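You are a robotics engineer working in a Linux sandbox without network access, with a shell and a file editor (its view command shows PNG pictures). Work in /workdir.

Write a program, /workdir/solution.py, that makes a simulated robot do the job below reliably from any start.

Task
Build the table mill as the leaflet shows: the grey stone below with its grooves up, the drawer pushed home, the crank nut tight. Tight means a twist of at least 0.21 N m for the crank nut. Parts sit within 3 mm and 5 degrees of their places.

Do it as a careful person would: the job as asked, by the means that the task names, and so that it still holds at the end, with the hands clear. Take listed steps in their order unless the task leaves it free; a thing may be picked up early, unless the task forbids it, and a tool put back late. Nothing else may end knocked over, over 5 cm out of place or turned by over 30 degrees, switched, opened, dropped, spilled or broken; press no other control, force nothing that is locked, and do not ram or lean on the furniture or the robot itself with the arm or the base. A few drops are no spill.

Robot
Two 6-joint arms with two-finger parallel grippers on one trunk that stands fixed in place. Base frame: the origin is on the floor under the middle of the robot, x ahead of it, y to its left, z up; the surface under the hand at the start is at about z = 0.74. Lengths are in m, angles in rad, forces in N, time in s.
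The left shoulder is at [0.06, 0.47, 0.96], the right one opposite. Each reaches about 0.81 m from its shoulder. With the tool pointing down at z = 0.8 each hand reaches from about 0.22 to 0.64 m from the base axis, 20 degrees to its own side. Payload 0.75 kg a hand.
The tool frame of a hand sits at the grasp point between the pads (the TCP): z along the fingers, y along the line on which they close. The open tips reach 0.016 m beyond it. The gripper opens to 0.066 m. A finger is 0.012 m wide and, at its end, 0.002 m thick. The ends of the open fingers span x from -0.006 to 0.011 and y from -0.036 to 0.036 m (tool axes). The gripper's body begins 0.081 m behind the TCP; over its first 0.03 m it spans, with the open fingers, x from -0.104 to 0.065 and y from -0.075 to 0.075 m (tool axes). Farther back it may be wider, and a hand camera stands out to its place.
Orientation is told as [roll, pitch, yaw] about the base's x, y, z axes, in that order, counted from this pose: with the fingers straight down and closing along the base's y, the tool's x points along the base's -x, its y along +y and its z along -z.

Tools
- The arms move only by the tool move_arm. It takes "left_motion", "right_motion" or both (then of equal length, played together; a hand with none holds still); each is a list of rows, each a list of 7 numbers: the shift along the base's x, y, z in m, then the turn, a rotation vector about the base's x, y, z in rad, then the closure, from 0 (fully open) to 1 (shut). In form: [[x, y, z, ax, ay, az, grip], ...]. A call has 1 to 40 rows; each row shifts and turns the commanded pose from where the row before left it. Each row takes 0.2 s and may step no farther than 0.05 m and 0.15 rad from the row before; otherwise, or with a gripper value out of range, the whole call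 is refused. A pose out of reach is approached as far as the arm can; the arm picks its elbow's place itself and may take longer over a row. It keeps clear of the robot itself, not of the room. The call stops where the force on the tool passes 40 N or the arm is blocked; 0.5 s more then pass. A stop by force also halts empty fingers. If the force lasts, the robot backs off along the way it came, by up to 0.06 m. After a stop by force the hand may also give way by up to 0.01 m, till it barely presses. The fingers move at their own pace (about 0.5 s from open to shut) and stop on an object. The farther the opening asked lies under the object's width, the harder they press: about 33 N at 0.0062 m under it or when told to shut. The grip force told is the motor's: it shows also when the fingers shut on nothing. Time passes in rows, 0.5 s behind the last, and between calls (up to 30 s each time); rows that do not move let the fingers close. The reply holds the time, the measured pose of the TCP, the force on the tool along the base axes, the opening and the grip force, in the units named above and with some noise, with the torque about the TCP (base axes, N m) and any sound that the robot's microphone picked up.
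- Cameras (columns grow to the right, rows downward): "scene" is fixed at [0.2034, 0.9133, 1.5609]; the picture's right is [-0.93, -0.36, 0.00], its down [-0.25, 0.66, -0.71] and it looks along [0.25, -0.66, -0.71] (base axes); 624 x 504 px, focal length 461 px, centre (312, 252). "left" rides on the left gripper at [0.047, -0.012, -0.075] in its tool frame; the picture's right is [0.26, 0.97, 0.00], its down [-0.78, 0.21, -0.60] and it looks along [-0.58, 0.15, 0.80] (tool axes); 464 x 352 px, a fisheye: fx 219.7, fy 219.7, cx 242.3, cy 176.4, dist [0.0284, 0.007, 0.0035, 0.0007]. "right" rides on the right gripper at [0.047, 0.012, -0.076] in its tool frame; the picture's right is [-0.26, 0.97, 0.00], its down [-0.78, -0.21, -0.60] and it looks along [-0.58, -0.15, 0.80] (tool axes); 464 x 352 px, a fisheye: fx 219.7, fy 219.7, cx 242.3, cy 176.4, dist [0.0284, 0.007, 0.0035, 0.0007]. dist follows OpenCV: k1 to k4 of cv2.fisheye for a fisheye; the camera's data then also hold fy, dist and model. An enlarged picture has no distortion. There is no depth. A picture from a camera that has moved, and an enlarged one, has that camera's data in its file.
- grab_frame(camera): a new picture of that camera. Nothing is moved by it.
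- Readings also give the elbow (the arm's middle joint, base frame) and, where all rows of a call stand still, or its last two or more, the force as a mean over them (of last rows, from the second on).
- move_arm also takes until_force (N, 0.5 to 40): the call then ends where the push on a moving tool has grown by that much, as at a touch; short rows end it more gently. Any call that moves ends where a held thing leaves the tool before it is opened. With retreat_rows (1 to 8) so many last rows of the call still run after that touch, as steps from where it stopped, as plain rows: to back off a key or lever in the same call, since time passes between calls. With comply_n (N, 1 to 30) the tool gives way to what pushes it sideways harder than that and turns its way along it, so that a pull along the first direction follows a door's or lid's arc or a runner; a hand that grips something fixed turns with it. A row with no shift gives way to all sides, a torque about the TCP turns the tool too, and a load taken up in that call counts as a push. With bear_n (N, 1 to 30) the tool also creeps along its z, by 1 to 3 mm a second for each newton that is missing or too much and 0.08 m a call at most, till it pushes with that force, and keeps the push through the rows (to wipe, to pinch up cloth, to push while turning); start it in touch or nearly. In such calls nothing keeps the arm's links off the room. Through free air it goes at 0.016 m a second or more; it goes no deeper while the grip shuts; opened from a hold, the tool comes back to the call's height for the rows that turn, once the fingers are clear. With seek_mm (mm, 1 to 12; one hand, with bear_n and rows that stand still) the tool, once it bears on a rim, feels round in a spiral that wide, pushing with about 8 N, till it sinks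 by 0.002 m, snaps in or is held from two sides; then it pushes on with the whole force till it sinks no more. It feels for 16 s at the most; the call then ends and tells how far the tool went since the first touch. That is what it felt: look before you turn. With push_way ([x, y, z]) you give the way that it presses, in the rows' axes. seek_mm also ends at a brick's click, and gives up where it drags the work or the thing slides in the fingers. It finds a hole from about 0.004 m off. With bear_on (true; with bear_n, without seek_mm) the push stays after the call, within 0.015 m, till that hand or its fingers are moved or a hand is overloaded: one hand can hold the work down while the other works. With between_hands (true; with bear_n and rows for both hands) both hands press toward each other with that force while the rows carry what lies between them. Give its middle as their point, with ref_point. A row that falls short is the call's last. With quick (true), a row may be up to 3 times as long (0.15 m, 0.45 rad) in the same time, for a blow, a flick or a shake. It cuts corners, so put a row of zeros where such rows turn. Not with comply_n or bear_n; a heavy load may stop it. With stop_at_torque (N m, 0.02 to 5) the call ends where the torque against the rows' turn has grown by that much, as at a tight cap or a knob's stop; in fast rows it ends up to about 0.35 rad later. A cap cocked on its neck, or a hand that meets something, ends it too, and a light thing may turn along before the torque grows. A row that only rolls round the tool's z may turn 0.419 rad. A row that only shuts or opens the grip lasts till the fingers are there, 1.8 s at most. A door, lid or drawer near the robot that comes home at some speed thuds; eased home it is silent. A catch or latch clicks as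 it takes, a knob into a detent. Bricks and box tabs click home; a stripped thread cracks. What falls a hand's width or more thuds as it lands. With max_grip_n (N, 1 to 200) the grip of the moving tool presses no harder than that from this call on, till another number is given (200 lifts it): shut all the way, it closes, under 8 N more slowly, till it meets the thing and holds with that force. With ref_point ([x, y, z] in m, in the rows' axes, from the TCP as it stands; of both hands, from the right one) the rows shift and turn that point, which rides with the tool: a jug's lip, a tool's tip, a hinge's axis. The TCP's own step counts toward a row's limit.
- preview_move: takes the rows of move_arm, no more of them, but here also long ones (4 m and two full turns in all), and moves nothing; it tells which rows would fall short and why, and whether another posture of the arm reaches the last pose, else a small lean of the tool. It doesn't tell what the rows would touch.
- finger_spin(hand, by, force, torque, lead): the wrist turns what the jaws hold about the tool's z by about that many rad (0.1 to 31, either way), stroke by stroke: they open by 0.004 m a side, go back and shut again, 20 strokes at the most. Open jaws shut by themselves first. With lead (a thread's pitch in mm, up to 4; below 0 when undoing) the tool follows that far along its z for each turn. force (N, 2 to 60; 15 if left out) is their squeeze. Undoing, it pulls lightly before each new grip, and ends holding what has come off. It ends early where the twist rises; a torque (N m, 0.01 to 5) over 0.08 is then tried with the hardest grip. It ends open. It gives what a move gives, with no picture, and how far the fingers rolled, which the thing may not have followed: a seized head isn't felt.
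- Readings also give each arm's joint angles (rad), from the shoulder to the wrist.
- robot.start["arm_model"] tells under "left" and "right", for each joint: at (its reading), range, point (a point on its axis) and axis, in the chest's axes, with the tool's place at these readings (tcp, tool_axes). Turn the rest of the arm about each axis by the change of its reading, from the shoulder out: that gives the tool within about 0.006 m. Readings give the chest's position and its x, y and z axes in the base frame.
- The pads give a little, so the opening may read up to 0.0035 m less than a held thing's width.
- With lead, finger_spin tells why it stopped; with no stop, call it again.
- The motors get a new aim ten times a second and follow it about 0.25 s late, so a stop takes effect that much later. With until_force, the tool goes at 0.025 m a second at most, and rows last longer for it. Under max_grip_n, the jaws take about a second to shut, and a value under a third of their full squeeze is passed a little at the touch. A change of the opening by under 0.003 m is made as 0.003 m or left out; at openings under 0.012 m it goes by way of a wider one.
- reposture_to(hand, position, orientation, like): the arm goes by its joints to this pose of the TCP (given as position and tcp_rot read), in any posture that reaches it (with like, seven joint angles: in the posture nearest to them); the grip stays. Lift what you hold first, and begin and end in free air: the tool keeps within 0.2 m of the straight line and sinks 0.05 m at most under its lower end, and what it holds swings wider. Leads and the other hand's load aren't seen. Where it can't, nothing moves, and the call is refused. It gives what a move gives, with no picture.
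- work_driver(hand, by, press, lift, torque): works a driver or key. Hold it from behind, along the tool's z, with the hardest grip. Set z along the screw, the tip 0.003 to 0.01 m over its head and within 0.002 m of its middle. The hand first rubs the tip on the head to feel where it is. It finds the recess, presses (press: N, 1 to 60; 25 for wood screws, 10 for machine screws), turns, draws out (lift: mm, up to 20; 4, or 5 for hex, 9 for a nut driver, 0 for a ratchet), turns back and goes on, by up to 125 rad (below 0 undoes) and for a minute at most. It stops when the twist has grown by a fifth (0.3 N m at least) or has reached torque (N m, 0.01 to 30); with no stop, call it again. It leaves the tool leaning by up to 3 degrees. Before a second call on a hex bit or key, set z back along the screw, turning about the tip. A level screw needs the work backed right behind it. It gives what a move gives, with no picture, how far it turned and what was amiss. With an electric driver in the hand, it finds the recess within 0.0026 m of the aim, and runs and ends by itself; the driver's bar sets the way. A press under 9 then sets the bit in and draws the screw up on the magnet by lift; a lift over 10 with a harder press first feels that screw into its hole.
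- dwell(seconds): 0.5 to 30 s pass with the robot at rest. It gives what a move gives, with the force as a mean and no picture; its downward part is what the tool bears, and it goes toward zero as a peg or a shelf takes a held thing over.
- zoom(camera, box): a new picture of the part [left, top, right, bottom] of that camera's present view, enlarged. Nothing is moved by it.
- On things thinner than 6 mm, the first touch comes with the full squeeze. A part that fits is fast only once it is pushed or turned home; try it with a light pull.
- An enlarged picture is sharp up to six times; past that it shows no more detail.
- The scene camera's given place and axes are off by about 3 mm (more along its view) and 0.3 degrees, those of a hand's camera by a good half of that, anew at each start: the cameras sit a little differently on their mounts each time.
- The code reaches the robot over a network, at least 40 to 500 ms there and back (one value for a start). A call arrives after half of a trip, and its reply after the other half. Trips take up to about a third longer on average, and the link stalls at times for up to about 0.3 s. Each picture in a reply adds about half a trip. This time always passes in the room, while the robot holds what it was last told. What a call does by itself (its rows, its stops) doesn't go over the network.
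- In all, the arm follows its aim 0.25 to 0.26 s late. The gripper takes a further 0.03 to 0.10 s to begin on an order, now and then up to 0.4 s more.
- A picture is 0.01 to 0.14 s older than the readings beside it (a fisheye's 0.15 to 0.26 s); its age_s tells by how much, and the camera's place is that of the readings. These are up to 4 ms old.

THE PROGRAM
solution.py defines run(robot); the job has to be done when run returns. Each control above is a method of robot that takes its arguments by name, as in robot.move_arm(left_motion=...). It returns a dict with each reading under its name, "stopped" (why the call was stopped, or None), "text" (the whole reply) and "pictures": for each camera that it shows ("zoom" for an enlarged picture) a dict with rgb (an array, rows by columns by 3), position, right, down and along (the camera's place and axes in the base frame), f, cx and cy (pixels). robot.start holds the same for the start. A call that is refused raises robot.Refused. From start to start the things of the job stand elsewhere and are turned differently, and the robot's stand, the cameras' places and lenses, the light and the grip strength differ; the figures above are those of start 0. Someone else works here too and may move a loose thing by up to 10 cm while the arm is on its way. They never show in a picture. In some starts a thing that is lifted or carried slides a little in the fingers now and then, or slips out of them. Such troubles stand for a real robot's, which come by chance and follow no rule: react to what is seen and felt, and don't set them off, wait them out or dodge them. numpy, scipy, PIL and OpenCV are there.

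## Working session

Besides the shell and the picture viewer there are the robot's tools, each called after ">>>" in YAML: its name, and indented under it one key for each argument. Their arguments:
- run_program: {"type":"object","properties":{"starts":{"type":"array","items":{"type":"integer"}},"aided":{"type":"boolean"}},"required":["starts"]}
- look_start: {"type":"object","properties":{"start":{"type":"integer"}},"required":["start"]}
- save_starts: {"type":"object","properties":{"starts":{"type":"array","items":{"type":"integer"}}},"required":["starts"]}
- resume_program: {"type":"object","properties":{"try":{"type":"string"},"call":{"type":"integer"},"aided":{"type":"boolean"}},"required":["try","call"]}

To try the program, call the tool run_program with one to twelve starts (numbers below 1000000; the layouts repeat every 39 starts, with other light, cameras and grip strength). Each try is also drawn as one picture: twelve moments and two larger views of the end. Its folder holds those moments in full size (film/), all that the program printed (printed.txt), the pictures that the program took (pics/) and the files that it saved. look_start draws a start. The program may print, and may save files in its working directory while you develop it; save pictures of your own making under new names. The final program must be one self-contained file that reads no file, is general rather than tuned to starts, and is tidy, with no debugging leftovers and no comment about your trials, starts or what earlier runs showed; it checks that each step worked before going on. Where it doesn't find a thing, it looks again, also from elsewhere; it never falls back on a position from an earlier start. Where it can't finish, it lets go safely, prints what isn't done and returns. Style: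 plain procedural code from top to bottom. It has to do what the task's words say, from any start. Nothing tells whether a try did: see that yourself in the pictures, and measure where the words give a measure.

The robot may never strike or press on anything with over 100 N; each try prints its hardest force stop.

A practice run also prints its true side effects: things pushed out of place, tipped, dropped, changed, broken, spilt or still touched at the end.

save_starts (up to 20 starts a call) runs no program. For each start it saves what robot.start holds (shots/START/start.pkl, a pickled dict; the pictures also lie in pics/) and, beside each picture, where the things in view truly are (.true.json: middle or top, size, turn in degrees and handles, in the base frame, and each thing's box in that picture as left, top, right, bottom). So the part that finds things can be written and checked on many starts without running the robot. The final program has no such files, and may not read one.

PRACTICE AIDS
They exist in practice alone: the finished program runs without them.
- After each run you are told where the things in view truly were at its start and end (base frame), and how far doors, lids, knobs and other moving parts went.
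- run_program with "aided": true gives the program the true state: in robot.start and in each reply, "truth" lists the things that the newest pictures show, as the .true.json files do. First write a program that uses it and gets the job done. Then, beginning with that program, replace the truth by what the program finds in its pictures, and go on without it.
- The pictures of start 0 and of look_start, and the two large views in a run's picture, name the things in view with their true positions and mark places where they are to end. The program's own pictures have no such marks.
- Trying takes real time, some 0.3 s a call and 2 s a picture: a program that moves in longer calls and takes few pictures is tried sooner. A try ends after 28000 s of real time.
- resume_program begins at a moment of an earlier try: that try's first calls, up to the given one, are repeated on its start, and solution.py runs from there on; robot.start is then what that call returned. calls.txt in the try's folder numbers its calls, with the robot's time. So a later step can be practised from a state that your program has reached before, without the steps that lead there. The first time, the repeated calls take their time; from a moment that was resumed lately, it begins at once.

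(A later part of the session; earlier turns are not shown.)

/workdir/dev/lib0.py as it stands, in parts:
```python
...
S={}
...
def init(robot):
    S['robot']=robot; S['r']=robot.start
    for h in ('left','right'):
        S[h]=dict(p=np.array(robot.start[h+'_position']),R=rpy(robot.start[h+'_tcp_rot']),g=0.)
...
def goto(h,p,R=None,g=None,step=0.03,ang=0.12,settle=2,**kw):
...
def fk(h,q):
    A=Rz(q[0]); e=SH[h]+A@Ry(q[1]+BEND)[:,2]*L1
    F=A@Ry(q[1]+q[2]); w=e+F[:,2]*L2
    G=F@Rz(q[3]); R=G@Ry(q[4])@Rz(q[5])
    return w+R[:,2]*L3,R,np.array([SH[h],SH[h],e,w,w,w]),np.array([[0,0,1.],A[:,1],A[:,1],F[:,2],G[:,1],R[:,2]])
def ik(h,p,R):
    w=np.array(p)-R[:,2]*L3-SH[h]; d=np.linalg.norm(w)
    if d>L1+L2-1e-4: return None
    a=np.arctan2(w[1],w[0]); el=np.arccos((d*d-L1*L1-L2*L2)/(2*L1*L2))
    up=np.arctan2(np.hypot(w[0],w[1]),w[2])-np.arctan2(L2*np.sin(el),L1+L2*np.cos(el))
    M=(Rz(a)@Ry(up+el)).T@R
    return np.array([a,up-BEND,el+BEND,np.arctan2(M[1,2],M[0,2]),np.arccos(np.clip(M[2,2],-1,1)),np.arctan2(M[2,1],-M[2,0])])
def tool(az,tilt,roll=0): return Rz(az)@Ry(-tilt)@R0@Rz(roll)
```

```bash
cd /workdir && cat dev/models0.py dev/par.json dev/lib0.py dev/tools.py dev/env.py
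```

```text
PAR=dict(
 base=dict(top=58,half=85,tt=14,wall=82,bp=5,bpy=-175,bpx=85,bpy1=85,gx=33,gy=-171,gz=57,trx=-155,trw=40,ri=28,ro=37,rh=11,ho=68,hr=5.5,c0=64,c1=76,cl=18,ch=64,cb=2.5,br=13.5,bh=66,bh0=62,br1=9.5,bri=7,wr=15,wh=63,sy=-140,sr=4,sh=95,dw=28),
 mat=dict(x0=-235,x1=105,y0=-545,y1=415),
 bed=dict(r=50,h=24,ri=14,b0=6,b1=17),
 runner=dict(r=50,h=30,ri=17,b0=8,b1=21),
 case=dict(r=62,h=74,ri=24,t=8,b0=14,b1=20,b2=54,b3=60),
 lid=dict(a=49,z0=7,z1=12,kr=8,kh=31,kh0=28,kr1=5.5,ua=41),
 hopper=dict(a=48,h=72,z2=60,ai=43,a1=20,z1=20,fa=27,fz0=13,fz1=18,na=20,oi=12),
 frame=dict(lx=79,y0=57,y1=80,h=12,ho=68,hr=5.5,x0=21,x1=32,s0=21,s1=32),
 drawer=dict(x0=-25,x1=39,w=26,h=32,t=4,kz=16,kr0=4,kr1=7,kx=-39),
 rynd=dict(r=24,t=3,hr=16,hz=11,hr1=13.5,h=14,ri=5.6),
 damsel=dict(r=9.5,z0=12,z1=16,rw=6,z2=22,z3=26,r1=8,z4=52,r2=6,h=55),
 spindle=dict(r=5,h=64,z=60,r1=3),
 block=dict(a=17,h=30),
 leg=dict(tr=5,z0=12,r=9,z1=22,rs=7.5,z2=108,z3=116,z4=127,h=130,r1=3),
 rack=dict(a=15,l=95,h=14),
 nut=dict(r=13.8,lobe=1.3,h=18,z0=5,ri=4.5,rn=9),
 crank=dict(hr=13,hh=14,ri=4.6,aw=6,az0=0,az1=8,ax=62,px=55,pr=7,ph=46,wx=-43,wx1=-38,ww=19,w0=6,wh=12),
)
def m_base(top,half,tt,wall,bp,bpy,bpx,bpy1,gx,gy,gz,trx,trw,ri,ro,rh,ho,hr,c0,c1,cl,ch,cb,br,bh,bh0,br1,bri,wr,wh,sy,sr,sh,dw):
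    return mesh(box(-half,half,-half,half,top-tt,top,'oak'),box(-bpx,bpx,bpy,bpy1,0,bp,'oak'),
      box(-wall,wall,dw,wall,bp,top-tt,'oak'),box(-wall,wall,-wall,-dw,bp,top-tt,'oak'),box(-gx,gx,gy,-half,bp,gz,'oak'),
      box(trx,-bpx,-trw,trw,0,bp,'oak'),box(trx+1,-bpx,ri,ro,bp,rh,'walnut',3),box(trx+1,-bpx,-ro,-ri,bp,rh,'walnut',3),
      *[hole(a*ho,b*ho,top,hr) for a in(-1,1) for b in(-1,1)],
      *[placed(box(c0,c1,-cl,cl,top,ch,'walnut',cb),rot_z(k*np.pi/2)) for k in range(4)],
      lathe([(br,top),(br,bh0),(br1,bh),(bri,bh),(5.3,bh-2),(5.3,top)],'brass',hollow=True),
      lathe([(wr,gz),(wr,wh)],'brass',at=(0,sy)),lathe([(sr,wh),(sr,sh-1.2),(sr-1.2,sh)],'steel',16,(0,sy)))
def m_mat(x0,x1,y0,y1): return mesh(box(x0,x1,y0,y1,-12,0,'mat'))
def m_bed(r,h,ri,b0,b1): return mesh(lathe([(r,0),(r,b0),(r,b1),(r,h),(ri,h),(ri,0)],['grey','dark','grey','grey','grey','grey'],40,hollow=True))
def m_runner(r,h,ri,b0,b1): return mesh(lathe([(r,0),(r,b0),(r,b1),(r,h),(ri,h),(ri,0)],['cream','dark','cream','cream','cream','cream'],40,hollow=True))
def m_case(r,h,ri,t,b0,b1,b2,b3): return mesh(lathe([(r,0),(r,h),(ri,h),(ri,h-t),(r-6,h-t),(r-6,0)],'maple',8,hollow=True),*[lathe([(r+1,a),(r+1,b),(r-1,b),(r-1,a)],'brass',8,hollow=True) for a,b in((b0,b1),(b2,b3))])
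def m_lid(a,z0,z1,kr,kh,kh0,kr1,ua): return mesh(box(-a,a,-a,a,z0,z1,'maple'),box(-ua,ua,-ua,ua,0,z0,'maple'),lathe([(kr,z1),(kr,kh0),(kr1,kh)],'walnut',16))
def m_hopper(a,h,z2,ai,a1,z1,fa,fz0,fz1,na,oi): return mesh(lathe([(na,0),(na,fz0),(fa,fz0),(fa,fz1),(a1,fz1),(a,z2),(a,h),(ai,h),(ai,z2),(oi,z1),(oi,0)],'walnut',4,hollow=True))
def m_frame(lx,y0,y1,h,ho,hr,x0,x1,s0,s1):
    half=[box(-lx,lx,y0,y1,0,h,'maple'),box(x0,x1,-y0,y0,0,h,'maple'),box(-x0,x0,s0,s1,0,h,'maple'),hole(ho,ho,h,hr),hole(-ho,ho,h,hr)]
    return mesh(*half,*[placed(s,rot_z(np.pi)) for s in half])
def m_drawer(x0,x1,w,h,t,kz,kr0,kr1,kx):
    return mesh(skin([rectangle(x0,x1,-w,w,0),rectangle(x0,x1,-w,w,h),rectangle(x0,x1,-w,w,h,t),rectangle(x0,x1,-w,w,3,t)],'maple'),placed(lathe([(kr0,-x0),(kr1,-kx-2),(kr1-1,-kx)],'brass',16),rot_y(-np.pi/2),(0,0,kz)))
def m_rynd(r,t,hr,hz,hr1,h,ri): return mesh(lathe([(r,0),(r,t),(hr,t),(hr,hz),(hr1,h),(ri,h),(ri,0)],'iron',hollow=True))
def m_damsel(r,z0,z1,rw,z2,z3,r1,z4,r2,h): return mesh(lathe([(r,0),(r,z0),(rw,z1),(rw,z2),(r1,z3),(r1,z4),(r2,h)],'brass',16))
def m_spindle(r,h,z,r1): return mesh(lathe([(r1,0),(r,h-z),(r,z),(r1,h)],'steel',16))
def m_block(a,h): return mesh(box(-a,a,-a,a,0,h,'oak'))
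def m_leg(tr,z0,r,z1,rs,z2,z3,z4,h,r1): return mesh(lathe([(r1,0),(tr,h-z4),(tr,z0),(r,z0),(r,z1),(rs,z1+2),(rs,z2-2),(r,z2),(r,z3),(tr,z3),(tr,z4),(r1,h)],'walnut',16))
def m_rack(a,l,h): return mesh(box(-a,a,-l,l,0,h,'walnut'))
def m_nut(r,lobe,h,z0,ri,rn):
    a=np.arange(36)*np.pi/18; ring=lambda r,z: np.c_[r*np.cos(a),r*np.sin(a),a*0+z]; s=r+lobe*np.cos(6*a)
    return mesh(skin([ring(rn,0),ring(rn,z0),ring(s,z0),ring(s,h),ring(ri,h),ring(ri,0)],'brass',True))
def m_crank(hr,hh,ri,aw,az0,az1,ax,px,pr,ph,wx,wx1,ww,w0,wh):
    return mesh(lathe([(hr,0),(hr,hh),(ri,hh),(ri,0)],'iron',hollow=True),box(10,ax,-aw,aw,az0,az1,'iron'),prism([(-10,w0),(wx1,ww),(wx,0),(wx1,-ww),(-10,-w0)],az0,wh,'iron'),lathe([(pr,az1),(pr,ph-3),(pr-2.5,ph)],'red',16,(px,0)))
def M(n,**k): return globals()['m_'+n](**{**PAR[n],**k})

PAR['finger']=dict(x0=-6,x1=6,zt=16,t=2,xa=-24,xb=22,zm=-36,ym=25,im=5,xc=-28,xd=29,zb=-52,yb=26,ib=7,xe=-21,xf=21,ze=-60,gap=0)
def finger_solid(x0,x1,zt,t,xa,xb,zm,ym,im,xc,xd,zb,yb,ib,xe,xf,ze,gap):
    return skin([rectangle(xe,xf,ib,yb,-80),rectangle(xe,xf,ib,yb,ze),rectangle(xc,xd,ib,yb,zb),rectangle(xa,xb,im,ym,zm),rectangle(x0,x1,gap,t,zt)],'hand')
def m_finger(**k): return mesh(finger_solid(**k))
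PAR['tip']=dict(x0=-6,x1=6,zt=16,t=2,xa=-20.5,xb=18.5,ym=21,im=4.6,gap=0)
def m_tip(x0,x1,zt,t,xa,xb,ym,im,gap):
    m=mesh(skin([rectangle(xa,xb,im,ym,-28),rectangle(x0,x1,gap,t,zt)],'hand'))
    k=(m['V'][m['E']][:,:,2]>-.02).any(1)
    for a in('E','sides','drawn'): m[a]=m[a][k]
    return m
{"base": {"top": 60, "half": 84.846, "tt": 15.602, "wall": 82.641, "bp": 8.245, "bpy": -174.32, "bpx": 84.723, "bpy1": 84.4, "gx": 31.566, "gy": -171.097, "gz": 59.852, "trx": -154.711, "trw": 40.309, "ri": 27.452, "ro": 37.012, "rh": 15.218, "ho": 67.961, "hr": 5.467, "c0": 63.958, "c1": 75.962, "cl": 17.996, "ch": 68.182, "cb": 3, "br": 13.431, "bh": 68.23, "bh0": 65.055, "br1": 11.419, "bri": 7.092, "wr": 13.822, "wh": 66.168, "sy": -140.026, "sr": 3.92, "sh": 98.234, "dw": 27.729}, "mat": {"x0": -244.399, "x1": 104.208, "y0": -513.983, "y1": 423.778}, "bed": {"r": 49.981, "h": 24, "ri": 14.248, "b0": 9.093, "b1": 17.395}, "runner": {"r": 49.978, "h": 30, "ri": 16.217, "b0": 11.193, "b1": 21.56}, "case": {"r": 62.973, "h": 74, "ri": 25.86, "t": 10.027, "b0": 14.495, "b1": 20.013, "b2": 52.494, "b3": 57.944}, "lid": {"a": 48.854, "z0": 7.47, "z1": 11.576, "kr": 8.847, "kh": 31, "kh0": 27.944, "kr1": 5.932, "ua": 40.059}, "hopper": {"a": 48.064, "h": 72, "z2": 55.991, "ai": 43.951, "a1": 29.069, "z1": 14.182, "fa": 32.036, "fz0": 13.899, "fz1": 18.034, "na": 22.051, "oi": 21.952}, "frame": {"lx": 79.877, "y0": 57.128, "y1": 78.864, "h": 12, "ho": 67.983, "hr": 5.966, "x0": 26.185, "x1": 37.874, "s0": 26.139, "s1": 37.895}, "drawer": {"x0": -25.25, "x1": 38.629, "w": 25.954, "h": 31.764, "t": 3.932, "kz": 16.494, "kr0": 3.511, "kr1": 5.978, "kx": -39.286}, "rynd": {"r": 23.983, "t": 1.983, "hr": 15.965, "hz": 10.937, "hr1": 13.495, "h": 14.003, "ri": 5.504}, "damsel": {"r": 9.365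, "z0": 11.906, "z1": 16.11, "rw": 6.819, "z2": 28.463, "z3": 29.922, "r1": 8.854, "z4": 52.96, "r2": 6.949, "h": 55}, "spindle": {"r": 4.97, "h": 64, "z": 61.88, "r1": 3.522}, "block": {"a": 16.91, "h": 24.605}, "leg": {"tr": 4.921, "z0": 14.168, "r": 8.912, "z1": 23.871, "rs": 8.329, "z2": 106.166, "z3": 115.031, "z4": 127.09, "h": 130, "r1": 3.004}, "rack": {"a": 16.892, "l": 91.928, "h": 13.751}, "nut": {"r": 13.864, "lobe": 1.162, "h": 17.711, "z0": 6.686, "ri": 4.585, "rn": 8.825}, "crank": {"hr": 12.961, "hh": 14.086, "ri": 4.583, "aw": 6.619, "az0": 0.719, "az1": 8.105, "ax": 59.124, "px": 53.072, "pr": 7.723, "ph": 45.986, "wx": -43.636, "wx1": -37.632, "ww": 18.431, "w0": 7.565, "wh": 13.65}, "finger": {"x0": -6, "x1": 6, "zt": 16, "t": 2, "xa": -24, "xb": 22, "zm": -36, "ym": 25, "im": 5, "xc": -28, "xd": 29, "zb": -52, "yb": 26, "ib": 7, "xe": -21, "xf": 21, "ze": -60, "gap": 0}}import numpy as np, cv2, pickle, time
from scipy.spatial.transform import Rotation as Rot
np.set_printoptions(precision=4,suppress=True,linewidth=200)
R0=np.diag([-1.,1,-1])
S={}
def rpy(v): return Rot.from_euler('xyz',v).as_matrix()@R0
def rv(v): return Rot.from_rotvec(v).as_matrix()
def init(robot):
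    S['robot']=robot; S['r']=robot.start
    for h in ('left','right'):
        S[h]=dict(p=np.array(robot.start[h+'_position']),R=rpy(robot.start[h+'_tcp_rot']),g=0.)
def pose(h):
    return np.array(S['r'][h+'_position']),rpy(S['r'][h+'_tcp_rot'])
def goto(h,p,R=None,g=None,step=0.03,ang=0.12,settle=2,**kw):
    c=S[h]; R=c['R'] if R is None else R; g=c['g'] if g is None else g
    d=np.array(p)-c['p']; w=Rot.from_matrix(R@c['R'].T).as_rotvec()
    n=max(1,int(np.ceil(max(np.linalg.norm(d)/step,np.linalg.norm(w)/ang))))
    rows=[[*map(float,d/n),*map(float,w/n),g]]*n+[[0,0,0,0,0,0,g]]*settle
    for i in range(0,len(rows),40):
        r=S['robot'].move_arm(**{h+'_motion':rows[i:i+40]},**kw)
        S['r']=r
        if r['stopped']: print('STOP',r['stopped']); break
    c.update(p=np.array(p,float),R=R,g=g)
    return r
def project(cam,P):
    P=np.atleast_2d(P)-cam['position']
    X=np.stack([P@cam['right'],P@cam['down'],P@cam['along']],-1)
    if cam.get('model')=='fisheye':
        r=np.hypot(X[:,0],X[:,1]); th=np.arctan2(r,X[:,2]); k=cam['dist']
        td=th*(1+k[0]*th**2+k[1]*th**4+k[2]*th**6+k[3]*th**8)
        return X[:,:2]*(td/np.maximum(r,1e-9))[:,None]*cam['f']+[cam['cx'],cam['cy']]
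    return X[:,:2]/X[:,2:]*cam['f']+[cam['cx'],cam['cy']]
def frame(c): return S['robot'].grab_frame(camera=c)['pictures'][c]
def zoom(c,box): return S['robot'].zoom(camera=c,box=[float(b) for b in box])['pictures']['zoom']
def zoom_at(c,cam,P,rad):
    u=project(cam,P)[0]; d=np.linalg.norm(np.array(P)-cam['position']); s=rad/d*cam['f']
    H,W=cam['rgb'].shape[:2]
    return zoom(c,[max(0,u[0]-s*1.3),max(0,u[1]-s),min(W,u[0]+s*1.3),min(H,u[1]+s)])
L1,L2,L3,BEND=0.3058,0.3000,0.1997,0.1960
SH={'left':np.array([.06,.47,.96]),'right':np.array([.06,-.47,.96])}
def Rz(a): c,s=np.cos(a),np.sin(a); return np.array([[c,-s,0],[s,c,0],[0,0,1.]])
def Ry(a): c,s=np.cos(a),np.sin(a); return np.array([[c,0,s],[0,1.,0],[-s,0,c]])
def Rx(a): c,s=np.cos(a),np.sin(a); return np.array([[1.,0,0],[0,c,-s],[0,s,c]])
def canon(h,j):
    s=-1 if h=='left' else 1
    return np.array([s*j[0],j[1],j[3],s*j[4],j[5],s*j[6]])
def fk(h,q):
    A=Rz(q[0]); e=SH[h]+A@Ry(q[1]+BEND)[:,2]*L1
    F=A@Ry(q[1]+q[2]); w=e+F[:,2]*L2
    G=F@Rz(q[3]); R=G@Ry(q[4])@Rz(q[5])
    return w+R[:,2]*L3,R,np.array([SH[h],SH[h],e,w,w,w]),np.array([[0,0,1.],A[:,1],A[:,1],F[:,2],G[:,1],R[:,2]])
def ik(h,p,R):
    w=np.array(p)-R[:,2]*L3-SH[h]; d=np.linalg.norm(w)
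    if d>L1+L2-1e-4: return None
    a=np.arctan2(w[1],w[0]); el=np.arccos((d*d-L1*L1-L2*L2)/(2*L1*L2))
    up=np.arctan2(np.hypot(w[0],w[1]),w[2])-np.arctan2(L2*np.sin(el),L1+L2*np.cos(el))
    M=(Rz(a)@Ry(up+el)).T@R
    return np.array([a,up-BEND,el+BEND,np.arctan2(M[1,2],M[0,2]),np.arccos(np.clip(M[2,2],-1,1)),np.arctan2(M[2,1],-M[2,0])])
def tool(az,tilt,roll=0): return Rz(az)@Ry(-tilt)@R0@Rz(roll)
import pickle,json,time,sys,os
from PIL import Image
np.set_printoptions(precision=4,suppress=True,linewidth=200)
def draw(pic,bodies,others=(),scale=2,col=(0,255,0),im=None,gap=1.5):
    if im is None: im=cv2.resize(np.clip(pic['image'],0,255).astype(np.uint8),None,fx=scale,fy=scale,interpolation=cv2.INTER_CUBIC)
    P,_=outline(pic,bodies,others,gap=gap,most=4000)
    u=((project(pic,P)+.5)*scale).astype(int)
    ok=(u[:,0]>=0)&(u[:,1]>=0)&(u[:,0]<im.shape[1])&(u[:,1]<im.shape[0]); im[u[ok,1],u[ok,0]]=col
    return im
def sheet(ims,cols,name='tmp/a.png',width=None):
    h=max(i.shape[0] for i in ims); w=max(i.shape[1] for i in ims)
    out=np.zeros((h*((len(ims)+cols-1)//cols),w*cols,3),np.uint8)
    for k,i in enumerate(ims): out[k//cols*h:k//cols*h+i.shape[0],k%cols*w:k%cols*w+i.shape[1]]=i
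    if width: out=cv2.resize(out,None,fx=width/out.shape[1],fy=width/out.shape[1],interpolation=cv2.INTER_AREA)
    Image.fromarray(out).save(name)
def truth(s):
    seen={}
    for c in ['scene','left','right']:
        for t in json.load(open(f'/workdir/shots/{s%39}/pics/000_{c}.true.json'))['things']: seen[(t['name'],tuple(t['centre']))]=t
    return list(seen.values())
for _f in ('src/10_geom.py','src/30_vision.py','dev/models0.py','dev/tools.py'): exec(open('/workdir/'+_f).read())
```

View /workdir/start0/pics/000_scene.png

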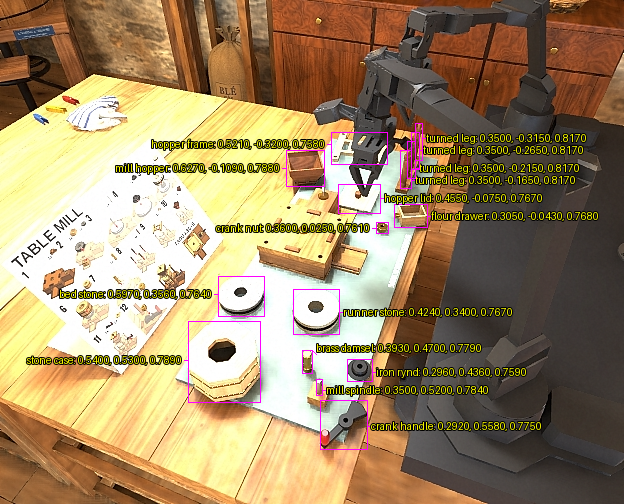

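View /workdir/tmp/leaf_s.png

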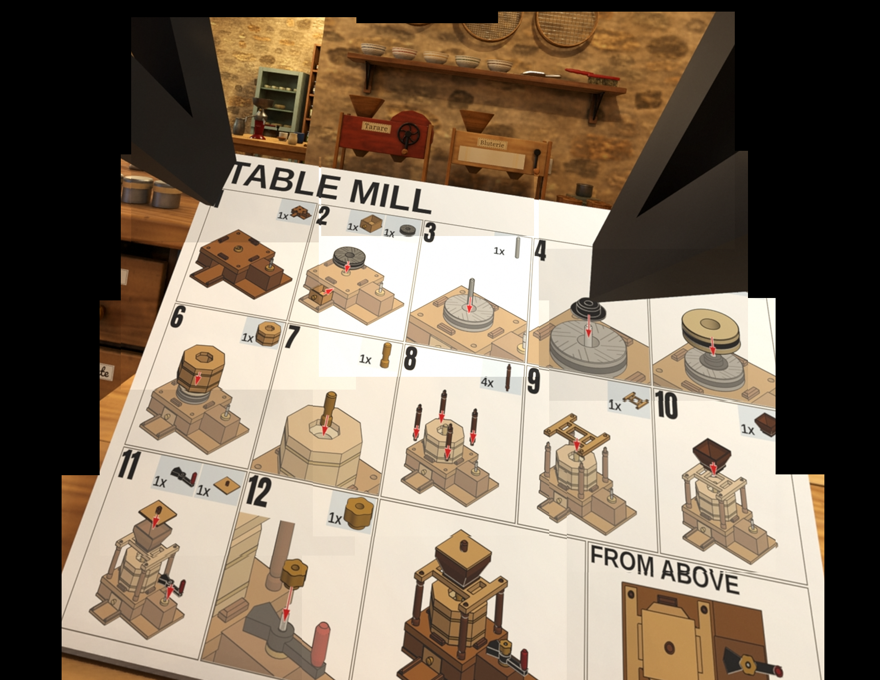

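```bash
cd /workdir && cat dev/photo.py tmp/c1.py tmp/c3.py; cat shots/0/pics/000_scene.true.json | head -c 3500; ls runs; ls runs/010_start7 runs/010_start7/film; cat runs/010_start7/calls.txt | head
```

```text
exec(open('/workdir/dev/env.py').read())
NAME={'flour drawer':'drawer','bed stone':'bed','mill spindle':'spindle','iron rynd':'rynd','runner stone':'runner','stone case':'case','brass damsel':'damsel','turned leg':'leg','hopper frame':'frame','mill hopper':'hopper','hopper lid':'lid','crank handle':'crank','crank nut':'nut'}
YAW0={'drawer':90,'crank':0,'frame':90,'nut':0}
def true_pose(t,mesh_):
    n=NAME[t['name']]; R=rot_z((t['yaw']+YAW0.get(n,0))*DEG); c=mesh_['centre']*[1,1,0]
    return pose(np.r_[t['centre'][:2],0.752]-R@c,R)
def scene_bodies(ts,ms):
    B=[]
    sp=[t for t in ts if t['name']=='mill spindle'][0]['centre']; off=np.r_[sp[0]-.35,sp[1]-.52,0]
    Tb=pose(np.array([.525,.155,.752])+off)
    B=[['base',Tb],['mat',Tb],['block',pose(np.array([.35,.52,.752])+off)],['rack',pose(np.array([.35,-.24,.752])+off)]]
    for t in ts:
        if t['tilt']==0: B.append([NAME[t['name']],true_pose(t,ms[NAME[t['name']]])])
    return B
def load_par():
    if os.path.exists('/workdir/dev/par.json'):
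        for n,p in json.load(open('/workdir/dev/par.json')).items(): PAR[n].update({k:v for k,v in p.items() if k in PAR[n]})
def outline_idx(pic,m,T,allb,gap=4):
    eye=pic['T'][:3,3]
    front=((apply(inv(T),eye)-m['V'][m['F'][:,0]])*m['N']).sum(1)[m['sides']]>0
    E=m['E'][(m['drawn']&front.any(1))|(front[:,0]!=front[:,1])]
    a,b=apply(T,m['V'][E[:,0]]),apply(T,m['V'][E[:,1]])
    total=np.r_[0,np.cumsum(norm(unit(a-eye)-unit(b-eye))*pic['f']+1e-9)]
    at=np.arange(.5,total[-1],gap); k=np.searchsorted(total,at)-1; t=((at-total[k])/(total[k+1]-total[k]))[:,None]
    P=a[k]+(b-a)[k]*t; s=np.nonzero(pixel(pic,pic['valid'],project(pic,P)))[0]
    if len(s): s=s[~hidden(eye,P[s],allb)]
    return P[s],unit(b-a)[k[s]],E[k[s]],t[s]
def bundle(scenes,widths,sd=2.0,fixed=()):
    # scenes: dict(pics,B=[[name,T,prior6]],cam=prior6)
    keys=[(n,k) for n in PAR for k in PAR[n] if (n,k) not in fixed and any(b[0]==n for sc in scenes for b in sc['B'])]; ix={k:i for i,k in enumerate(keys)}; N=len(keys)
    for sc in scenes:
        sc['i']=N; N+=6+6*len(sc['B'])
    pri=np.r_[np.full(len(keys),sd),np.concatenate([np.r_[sc['cam'],np.concatenate([b[2] for b in sc['B']])] for sc in scenes])]
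    z=np.zeros(N)
    for width in widths:
        ms={n:M(n) for n in PAR}; dV={(n,k):(M(n,**{k:PAR[n][k]+.01})['V']-ms[n]['V'])/.01 for n,k in keys}
        rows=[]
        for sc in scenes:
            allb=[(ms[b[0]],b[1]) for b in sc['B']]+sc.get('occ',[]); c0=sc.get('c',np.array([.5,.1,.76]))
            for pic in sc['pics']:
                for j,(n,T,_) in enumerate(sc['B']):
                    P,al,E,t=outline_idx(pic,ms[n],T,allb)
                    if len(P)<3: continue
                    u,nn,J=linearise(pic,P,al,T[:3,3]); Jo=(nn[:,None]@J)[:,0]; Jp=Jo[:,:3]
                    Jc=-np.c_[Jp,np.cross(P-c0,Jp)]; ks=[k for k in keys if k[0]==n]
                    Js=np.array([((((1-t)*dV[k][E[:,0]]+t*dV[k][E[:,1]])@T[:3,:3].T)*Jp).sum(1) for k in ks]).reshape(len(ks),len(P)).T
                    idx=np.r_[[ix[k] for k in ks],sc['i']+np.arange(6),sc['i']+6+6*j+np.arange(6)].astype(int)
                    w=max(0.8,width*MM*pic['f']/norm(P-pic['T'][:3,3]).mean())
                    rows.append((idx,np.c_[Js,Jc,Jo]*pri[idx],*edge_peaks(pic,u,nn,int(2.5*w+2)),w,n))
        st=np.zeros(N)
        for f in np.geomspace(1,.6,6):
            H=np.eye(N); g=-z.copy(); sco={}
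            for idx,A,off,s,w0,n in rows:
                sg=w0*f; w=s*np.exp(-.5*((off-(A@st[idx])[:,None])/sg)**2); tot=w.sum(1); tg=(w*off).sum(1)/(tot+1e-9); wt=tot/(tot+.25)/(4*sg*sg)
                H[np.ix_(idx,idx)]+=A.T@(A*wt[:,None]); g[idx]+=A.T@(wt*tg); sco.setdefault(n,[]).append(w.max(1))
            st=np.linalg.solve(H,g)
        z+=st; d=st*pri
        for (n,k),i in ix.items(): PAR[n][k]=round(float(PAR[n][k]+d[i]),3)
        for sc in scenes:
            i=sc['i']; c0=sc.get('c',np.array([.5,.1,.76]))
            for pic in sc['pics']: pic['T']=twist(d[i:i+6],c0)@pic['T']
            for j,b in enumerate(sc['B']): b[1]=twist(d[i+6+6*j:i+12+6*j],b[1][:3,3])@b[1]
    print({n:round(float(np.concatenate(v).mean()),2) for n,v in sco.items()})
    sdv=np.sqrt(np.diag(np.linalg.inv(H)))*pri
    for n in PAR:
        if any(k[0]==n for k in keys): print(n,' '.join(f"{k}={v:.1f}"+('?' if (n,k) in ix and sdv[ix[n,k]]>.4 else '') for k,v in PAR[n].items()))
exec(open('dev/lib0.py').read()); _fk=fk
exec(open('dev/photo.py').read()); load_par()
ms={n:M(n) for n in PAR}; SC=dict(zip((7,2,31,25,22,5),pickle.load(open('tmp/sc.pkl','rb'))))
def tipm(sg):
    m=mesh(placed(skin([rectangle(-17.6,16.8,4.4,21.8,-28),rectangle(-1.6,8.5,-.1,1,16)],'hand'),np.diag([1,sg,1])))
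    k=(m['V'][m['E']][:,:,2]>-.02).any(1)
    for a in('E','sides','drawn'): m[a]=m[a][k]
    return m
def upm(sg): return mesh(placed(skin([rectangle(-22,22,6,27,-85),rectangle(-28,29,6,27,-56),rectangle(-24,29,5,27,-43),rectangle(-17.6,16.8,4.4,21.8,-28)],'hand'),np.diag([1,sg,1])))
TIP={s:tipm(s) for s in(1,-1)}; UPM={s:upm(s) for s in (1,-1)}
s=int(sys.argv[1]); o=pickle.load(open(f'runs/009_start{s}/cal.pkl','rb')); bodies=[(ms[b[0]],b[1]) for b in SC[s]['B']]
out=[]; ims=[]
for h in('left','right'):
    D=[d for d in o if d['h']==h]; w=.0659; pics=[]
    X=[inv(pose(d['r'][h+'_position'],rpy(d['r'][h+'_tcp_rot'])))@picture(d['f'])['T'] for d in D]
    X0=pose(np.mean([x[:3,3] for x in X],0),Rotation.from_matrix([x[:3,:3] for x in X]).mean().as_matrix())
    for d in D[:8]: p=picture(d['f']); p['T']=X0; pics.append(p)
    tips=[(TIP[g],pose([0,g*w/2,0])) for g in(1,-1)]; ups=[(UPM[g],pose([0,g*w/2,0])) for g in(1,-1)]
    pr=spread_of(.0018,.003); f=align(pics,tips,[],X0[:3,3],pr); X1=inv(f['motion'])@X0; print(h,'mount',pr@f['z']*1e3,f['score'])
    for d in D:
        pic=picture(d['f']); Tr=pic['T']@inv(X0); pic['T']=Tr@X1
        q=ik(h,Tr[:3,3],Tr[:3,:3]); _,_,pts,ax=_fk(h,q); c=pic['T'][:3,3].copy()
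        Jc=np.c_[np.cross(ax,c-pts),ax].T; pr=np.c_[Jc*[.01,.015,.015,.04,.04,.04],spread_of(.002,.01)]
        occ=[(m,Tr@T) for m,T in tips+ups]
        f=align([pic],bodies,occ,c,pr)
        pic['T']=inv(f['motion'])@pic['T']; Tt=pic['T']@inv(X1); occ=[(m,Tt@T) for m,T in tips+ups]
        f=refine([pic],bodies,occ,pic['T'][:3,3],spread_of(.003,.02),np.zeros(6),(1.5,1,1)); pic['T']=inv(f['motion'])@pic['T']; Tt=pic['T']@inv(X1)
        out.append(dict(h=h,Tr=Tr,Tt=Tt,score=f['score'],n=f['count'],info=f['info'],c=pic['T'][:3,3],cmd=d['cmd'],force=d['r'][h+'_mean force'],torque=d['r'][h+'_ft_torque']))
        if len(out)%14==0: ims.append(draw(pic,bodies,occ,scale=2))
    print(np.round([x['score'] for x in out if x['h']==h],2))
pickle.dump(out,open(f'tmp/cal{s}.pkl','wb')); sheet(ims[:4],2,f'tmp/a.png',1400)
exec(open('dev/lib0.py').read()); _fk=fk
exec(open('src/10_geom.py').read())
np.set_printoptions(precision=1,suppress=True,linewidth=220)
for s in (7,22,5):
  o=pickle.load(open(f'tmp/cal{s}.pkl','rb'))
  for h in('left','right'):
    D=[d for d in o if d['h']==h]
    E=np.array([difference(d['Tt'],d['Tr']) for d in D])*1e3
    Q=np.array([ik(h,d['Tr'][:3,3],d['Tr'][:3,:3]) for d in D]); Qc=np.array([ik(h,*d['cmd']) for d in D])
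    print(s,h,'err mean',E.mean(0),'sd',E.std(0))
    Js=[];taus=[]
    for q in Q:
        p,R,pts,ax=_fk(h,q); Js.append(np.c_[np.cross(ax,p-pts),ax].T)
        masses=[(0.8,(pts[0]+pts[2])/2,2),(0.9,(pts[2]*.4+.6*pts[3]),3),(0.85,pts[3]+R[:,2]*.085-R[:,0]*.012,6)]
        taus.append([sum(np.cross(c-pts[j],[0,0,-9.81*m])@ax[j] for m,c,k in masses if j<k) for j in range(6)])
    Js=np.array(Js); taus=np.array(taus); dq=np.array([np.linalg.solve(J,e) for J,e in zip(Js,E)])

    def test(name,feat,sl,extra):
        A=np.concatenate([np.concatenate([Js[i][sl]*f[i] for f in feat]+[{'tool':D[i]['Tr'][:3,:3],'world':np.eye(3)}[e] for e in extra],1) for i in range(len(D))])
        x=np.linalg.solve(A.T@A+np.diag([1e-3 if sl.start==0 else 1e-2]*(A.shape[1])),A.T@(E[:,sl]).ravel()); r=(E[:,sl]-(A@x).reshape(-1,3))
        print('   ',name,'res',r.std(0),x)
    one=Q*0+1; P,W=slice(0,3),slice(3,6)
    test('rot',[one],W,[]); test('rot+tau',[one,taus],W,[]); test('pos',[one],P,[]); test('pos+tool',[one],P,['tool']);test('pos+w',[one],P,['tool','world']); test('pos+tau',[one,taus],P,['tool'])
{"time_s": 0.0, "things": [{"name": "flour drawer", "centre": [0.305, -0.043, 0.768], "size": [0.052, 0.078, 0.032], "yaw": 116.0, "tilt": 0, "foot_top_z": [0.752, 0.784], "box": [394, 204, 427, 227]}, {"name": "bed stone", "centre": [0.597, 0.356, 0.764], "size": [0.1, 0.1, 0.024], "yaw": -52.0, "tilt": 0, "foot_top_z": [0.752, 0.776], "box": [218, 276, 264, 316]}, {"name": "mill spindle", "centre": [0.35, 0.52, 0.784], "size": [0.01, 0.01, 0.064], "yaw": -90.0, "tilt": 0, "foot_top_z": [0.752, 0.816], "box": [316, 379, 322, 395]}, {"name": "iron rynd", "centre": [0.296, 0.436, 0.759], "size": [0.048, 0.048, 0.014], "yaw": 98.0, "tilt": 0, "foot_top_z": [0.752, 0.766], "box": [347, 359, 372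, 381]}, {"name": "runner stone", "centre": [0.424, 0.34, 0.767], "size": [0.1, 0.1, 0.03], "yaw": 158.0, "tilt": 0, "foot_top_z": [0.752, 0.782], "box": [293, 289, 339, 334]}, {"name": "stone case", "centre": [0.54, 0.53, 0.789], "size": [0.126, 0.126, 0.074], "yaw": -103.0, "tilt": 0, "foot_top_z": [0.752, 0.826], "box": [188, 321, 260, 402]}, {"name": "brass damsel", "centre": [0.393, 0.47, 0.779], "size": [0.019, 0.019, 0.055], "yaw": 149.0, "tilt": 0, "foot_top_z": [0.752, 0.807], "box": [302, 350, 312, 373]}, {"name": "turned leg", "centre": [0.35, -0.165, 0.817], "size": [0.018, 0.018, 0.13], "yaw": -90.0, "tilt": 0, "foot_top_z": [0.752, 0.882], "box": [400, 150, 411, 188]}, {"name": "turned leg", "centre": [0.35, -0.215, 0.817], "size": [0.018, 0.018, 0.13], "yaw": -90.0, "tilt": 0, "foot_top_z": [0.752, 0.882], "box": [407, 141, 415, 178]}, {"name": "turned leg", "centre": [0.35, -0.265, 0.817], "size": [0.018, 0.018, 0.13], "yaw": -90.0, "tilt": 0, "foot_top_z": [0.752, 0.882], "box": [411, 132, 419, 169]}, {"name": "turned leg", "centre": [0.35, -0.315, 0.817], "size": [0.018, 0.018, 0.13], "yaw": -90.0, "tilt": 0, "foot_top_z": [0.752, 0.882], "box": [415, 123, 422, 160]}, {"name": "hopper frame", "centre": [0.521, -0.32, 0.758], "size": [0.158, 0.16, 0.012], "yaw": 8.0, "tilt": 0, "foot_top_z": [0.752, 0.764], "box": [331, 132, 387, 164]}, {"name": "mill hopper", "centre": [0.627, -0.109, 0.788], "size": [0.096, 0.096, 0.072], "yaw": -151.0, "tilt": 0, "foot_top_z": [0.752, 0.824], "box": [286, 150, 324, 186]}, {"name": "hopper lid", "centre": [0.455, -0.075, 0.767], "size": [0.098, 0.098, 0.031], "yaw": -90.0, "tilt": 0, "foot_top_z": [0.752, 0.783], "box": [338, 184, 380, 213]}, {"name": "crank handle", "centre": [0.292, 0.558, 0.775], "size": [0.105, 0.038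, 0.046], "yaw": 65.0, "tilt": 0, "foot_top_z": [0.752, 0.798], "box": [320, 400, 367, 449]}, {"name": "crank nut", "centre": [0.36, 0.025, 0.761], "size": [0.03, 0.026, 0.018], "yaw": -90.0, "tilt": 0, "foot_top_z": [0.752, 0.77], "box": [376, 222, 388, 233]}]}002_start1
004_start1
005_start0
006_start0
007_start78
008_start2
008_start22
008_start25
008_start5
008_start6
008_start7
009_start22
009_start5
009_start7
010_start2
010_start25
010_start31
010_start7
runs/010_start7:
calls.txt
film
film.png
looks.pkl
pics
printed.txt
solution.py

runs/010_start7/film:
00_0s.png
01_3s.png
02_3s.png
03_9s.png
04_16s.png
05_21s.png
06_21s.png
07_28s.png
08_36s.png
09_37s.png
10_37s.png
11_41s.png
1 2.8 s move_arm
2 3.0 s grab_frame
3 4.9 s move_arm
4 9.0 s move_arm
5 9.3 s zoom
6 9.5 s zoom
7 13.0 s move_arm
8 13.2 s zoom
9 13.5 s zoom
10 15.8 s move_arm
```

```bash
cd /workdir && python3 -c "
import pickle
s=pickle.load(open('shots/0/start.pkl','rb'))
print(s.keys()); 
import pprint; pprint.pprint(s['arm_model'],width=200)
"
cat > dev/e2.py <<'EOF'
def jmove(h,q,n=1,settle=0):
    c=S[h]; q0=ik(h,c['p'],c['R']); rows=[]
    for k in range(1,n+1):
        p,R,_,_=fk(h,q0+(q-q0)*k/n); rows.append([*map(float,p-c['p']),*map(float,Rot.from_matrix(R@c['R'].T).as_rotvec()),c['g']]); c['p'],c['R']=p,R
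    rows+=[[0,0,0,0,0,0,c['g']]]*settle
    r=S['robot'].move_arm(**{h+'_motion':rows}); S['r']=r
    return r
def run(robot):
    import os,socket
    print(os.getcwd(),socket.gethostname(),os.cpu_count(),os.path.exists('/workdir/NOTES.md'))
    init(robot); log=[]
    print(robot.preview_move(left_motion=[[0.05,0,0,0,0,0,0],[0.5,0,0,0,0,0,0]])['text'])
    for h,sg in(('left',1),('right',-1)):
        for p,tilt in(((.5,.2*sg,.95),.5),((.35,.4*sg,.93),0.1)):
            az=np.arctan2(p[1]-.47*sg,p[0]-.06)
            goto(h,p,tool(az,tilt,.3)); q0=ik(h,S[h]['p'],S[h]['R'])
            seq=[0,.03,.04,.045,.047,.048,.049,.049,.049,.045,.04,.035,.03,.025,.02,.015,.01,.005,0,-.005,-.01,-.02,-.03,-.03,-.01,0,.01,.02,0,-.02,.0]
            for a in seq:
                q=q0+a*np.array([.6,.6,.6,1.5,1.5,1.5]); r=jmove(h,q); log.append((h,r['t'],q,{k:v for k,v in r.items() if k.startswith(h)}))
            r=robot.dwell(seconds=5); log.append((h,r['t'],q,{k:v for k,v in r.items() if k.startswith(h)}))
        print(r['text'])
    pickle.dump(log,open('log.pkl','wb'))
EOF
cat dev/lib0.py dev/e2.py > solution.py
```

```text
dict_keys(['stopped', 'text', 't', 'left_position', 'left_tcp_rot', 'left_wrist_force', 'left_ft_torque', 'left_width', 'left_gripper_force', 'left_joint angles', 'left_elbow', 'right_position', 'right_tcp_rot', 'right_wrist_force', 'right_ft_torque', 'right_width', 'right_gripper_force', 'right_joint angles', 'right_elbow', 'chest position', 'chest axes', 'pictures', 'arm_model'])
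{'left': {'at': [0.70564, 0.12514, 0.0, 1.46136, 0.00367, 1.57551, 0.70075],
          'axis': [[0.0, 0.0, -1.0], [0.6485, 0.7612, 0.0], [0.0, 0.0, 0.0], [0.6485, 0.7612, 0.0], [-0.7611, 0.6485, 0.0158], [0.6485, 0.7612, -0.0037], [0.018, -0.0104, 0.9998]],
          'point': [[0.06, 0.47, -0.048], [0.06, 0.47, 0.0], [0.06, 0.47, 0.0], [0.1335, 0.4074, 0.2902], [0.2857, 0.2777, 0.2871], [0.3618, 0.2128, 0.2855], [0.3599, 0.2139, 0.1808]],
          'range': [[-3.05433, 3.05433], [-1.81514, 1.22173], [0.0, 0.0], [0.03491, 3.10669], [-3.05433, 3.05433], [-1.8326, 2.19911], [-3.05433, 3.05433]],
          'slides': [False, False, False, False, False, False, False],
          'tcp': [0.3583, 0.2149, 0.0858],
          'tool_axes': [[-0.9998, 0.0041, 0.0172], [0.0043, 0.9999, 0.0104], [-0.0172, 0.0104, -0.9998]]},
 'right': {'at': [0.9451, 0.48415, 0.0, 0.95853, 0.00035, 1.72334, 0.93777],
           'axis': [[0.0, 0.0, 1.0], [-0.8106, 0.5857, 0.0], [0.0, 0.0, 0.0], [-0.8106, 0.5857, 0.0], [0.5809, 0.8039, 0.1277], [-0.8106, 0.5856, 0.0004], [-0.0147, -0.0197, -0.9997]],
           'point': [[0.06, -0.47, -0.0481], [0.06, -0.47, 0.0], [0.06, -0.47, 0.0], [0.1726, -0.3141, 0.2378], [0.2888, -0.1533, 0.2633], [0.3469, -0.0729, 0.2761], [0.3454, -0.075, 0.1714]],
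           'range': [[-3.05433, 3.05433], [-1.81514, 1.22173], [0.0, 0.0], [0.03491, 3.10669], [-3.05433, 3.05433], [-1.8326, 2.19911], [-3.05433, 3.05433]],
           'slides': [False, False, False, False, False, False, False],
           'tcp': [0.3441, -0.0768, 0.0764],
           'tool_axes': [[-0.9999, -0.0064, 0.014], [-0.0067, 0.9998, -0.0196], [-0.0139, -0.0197, -0.9997]]}}
```

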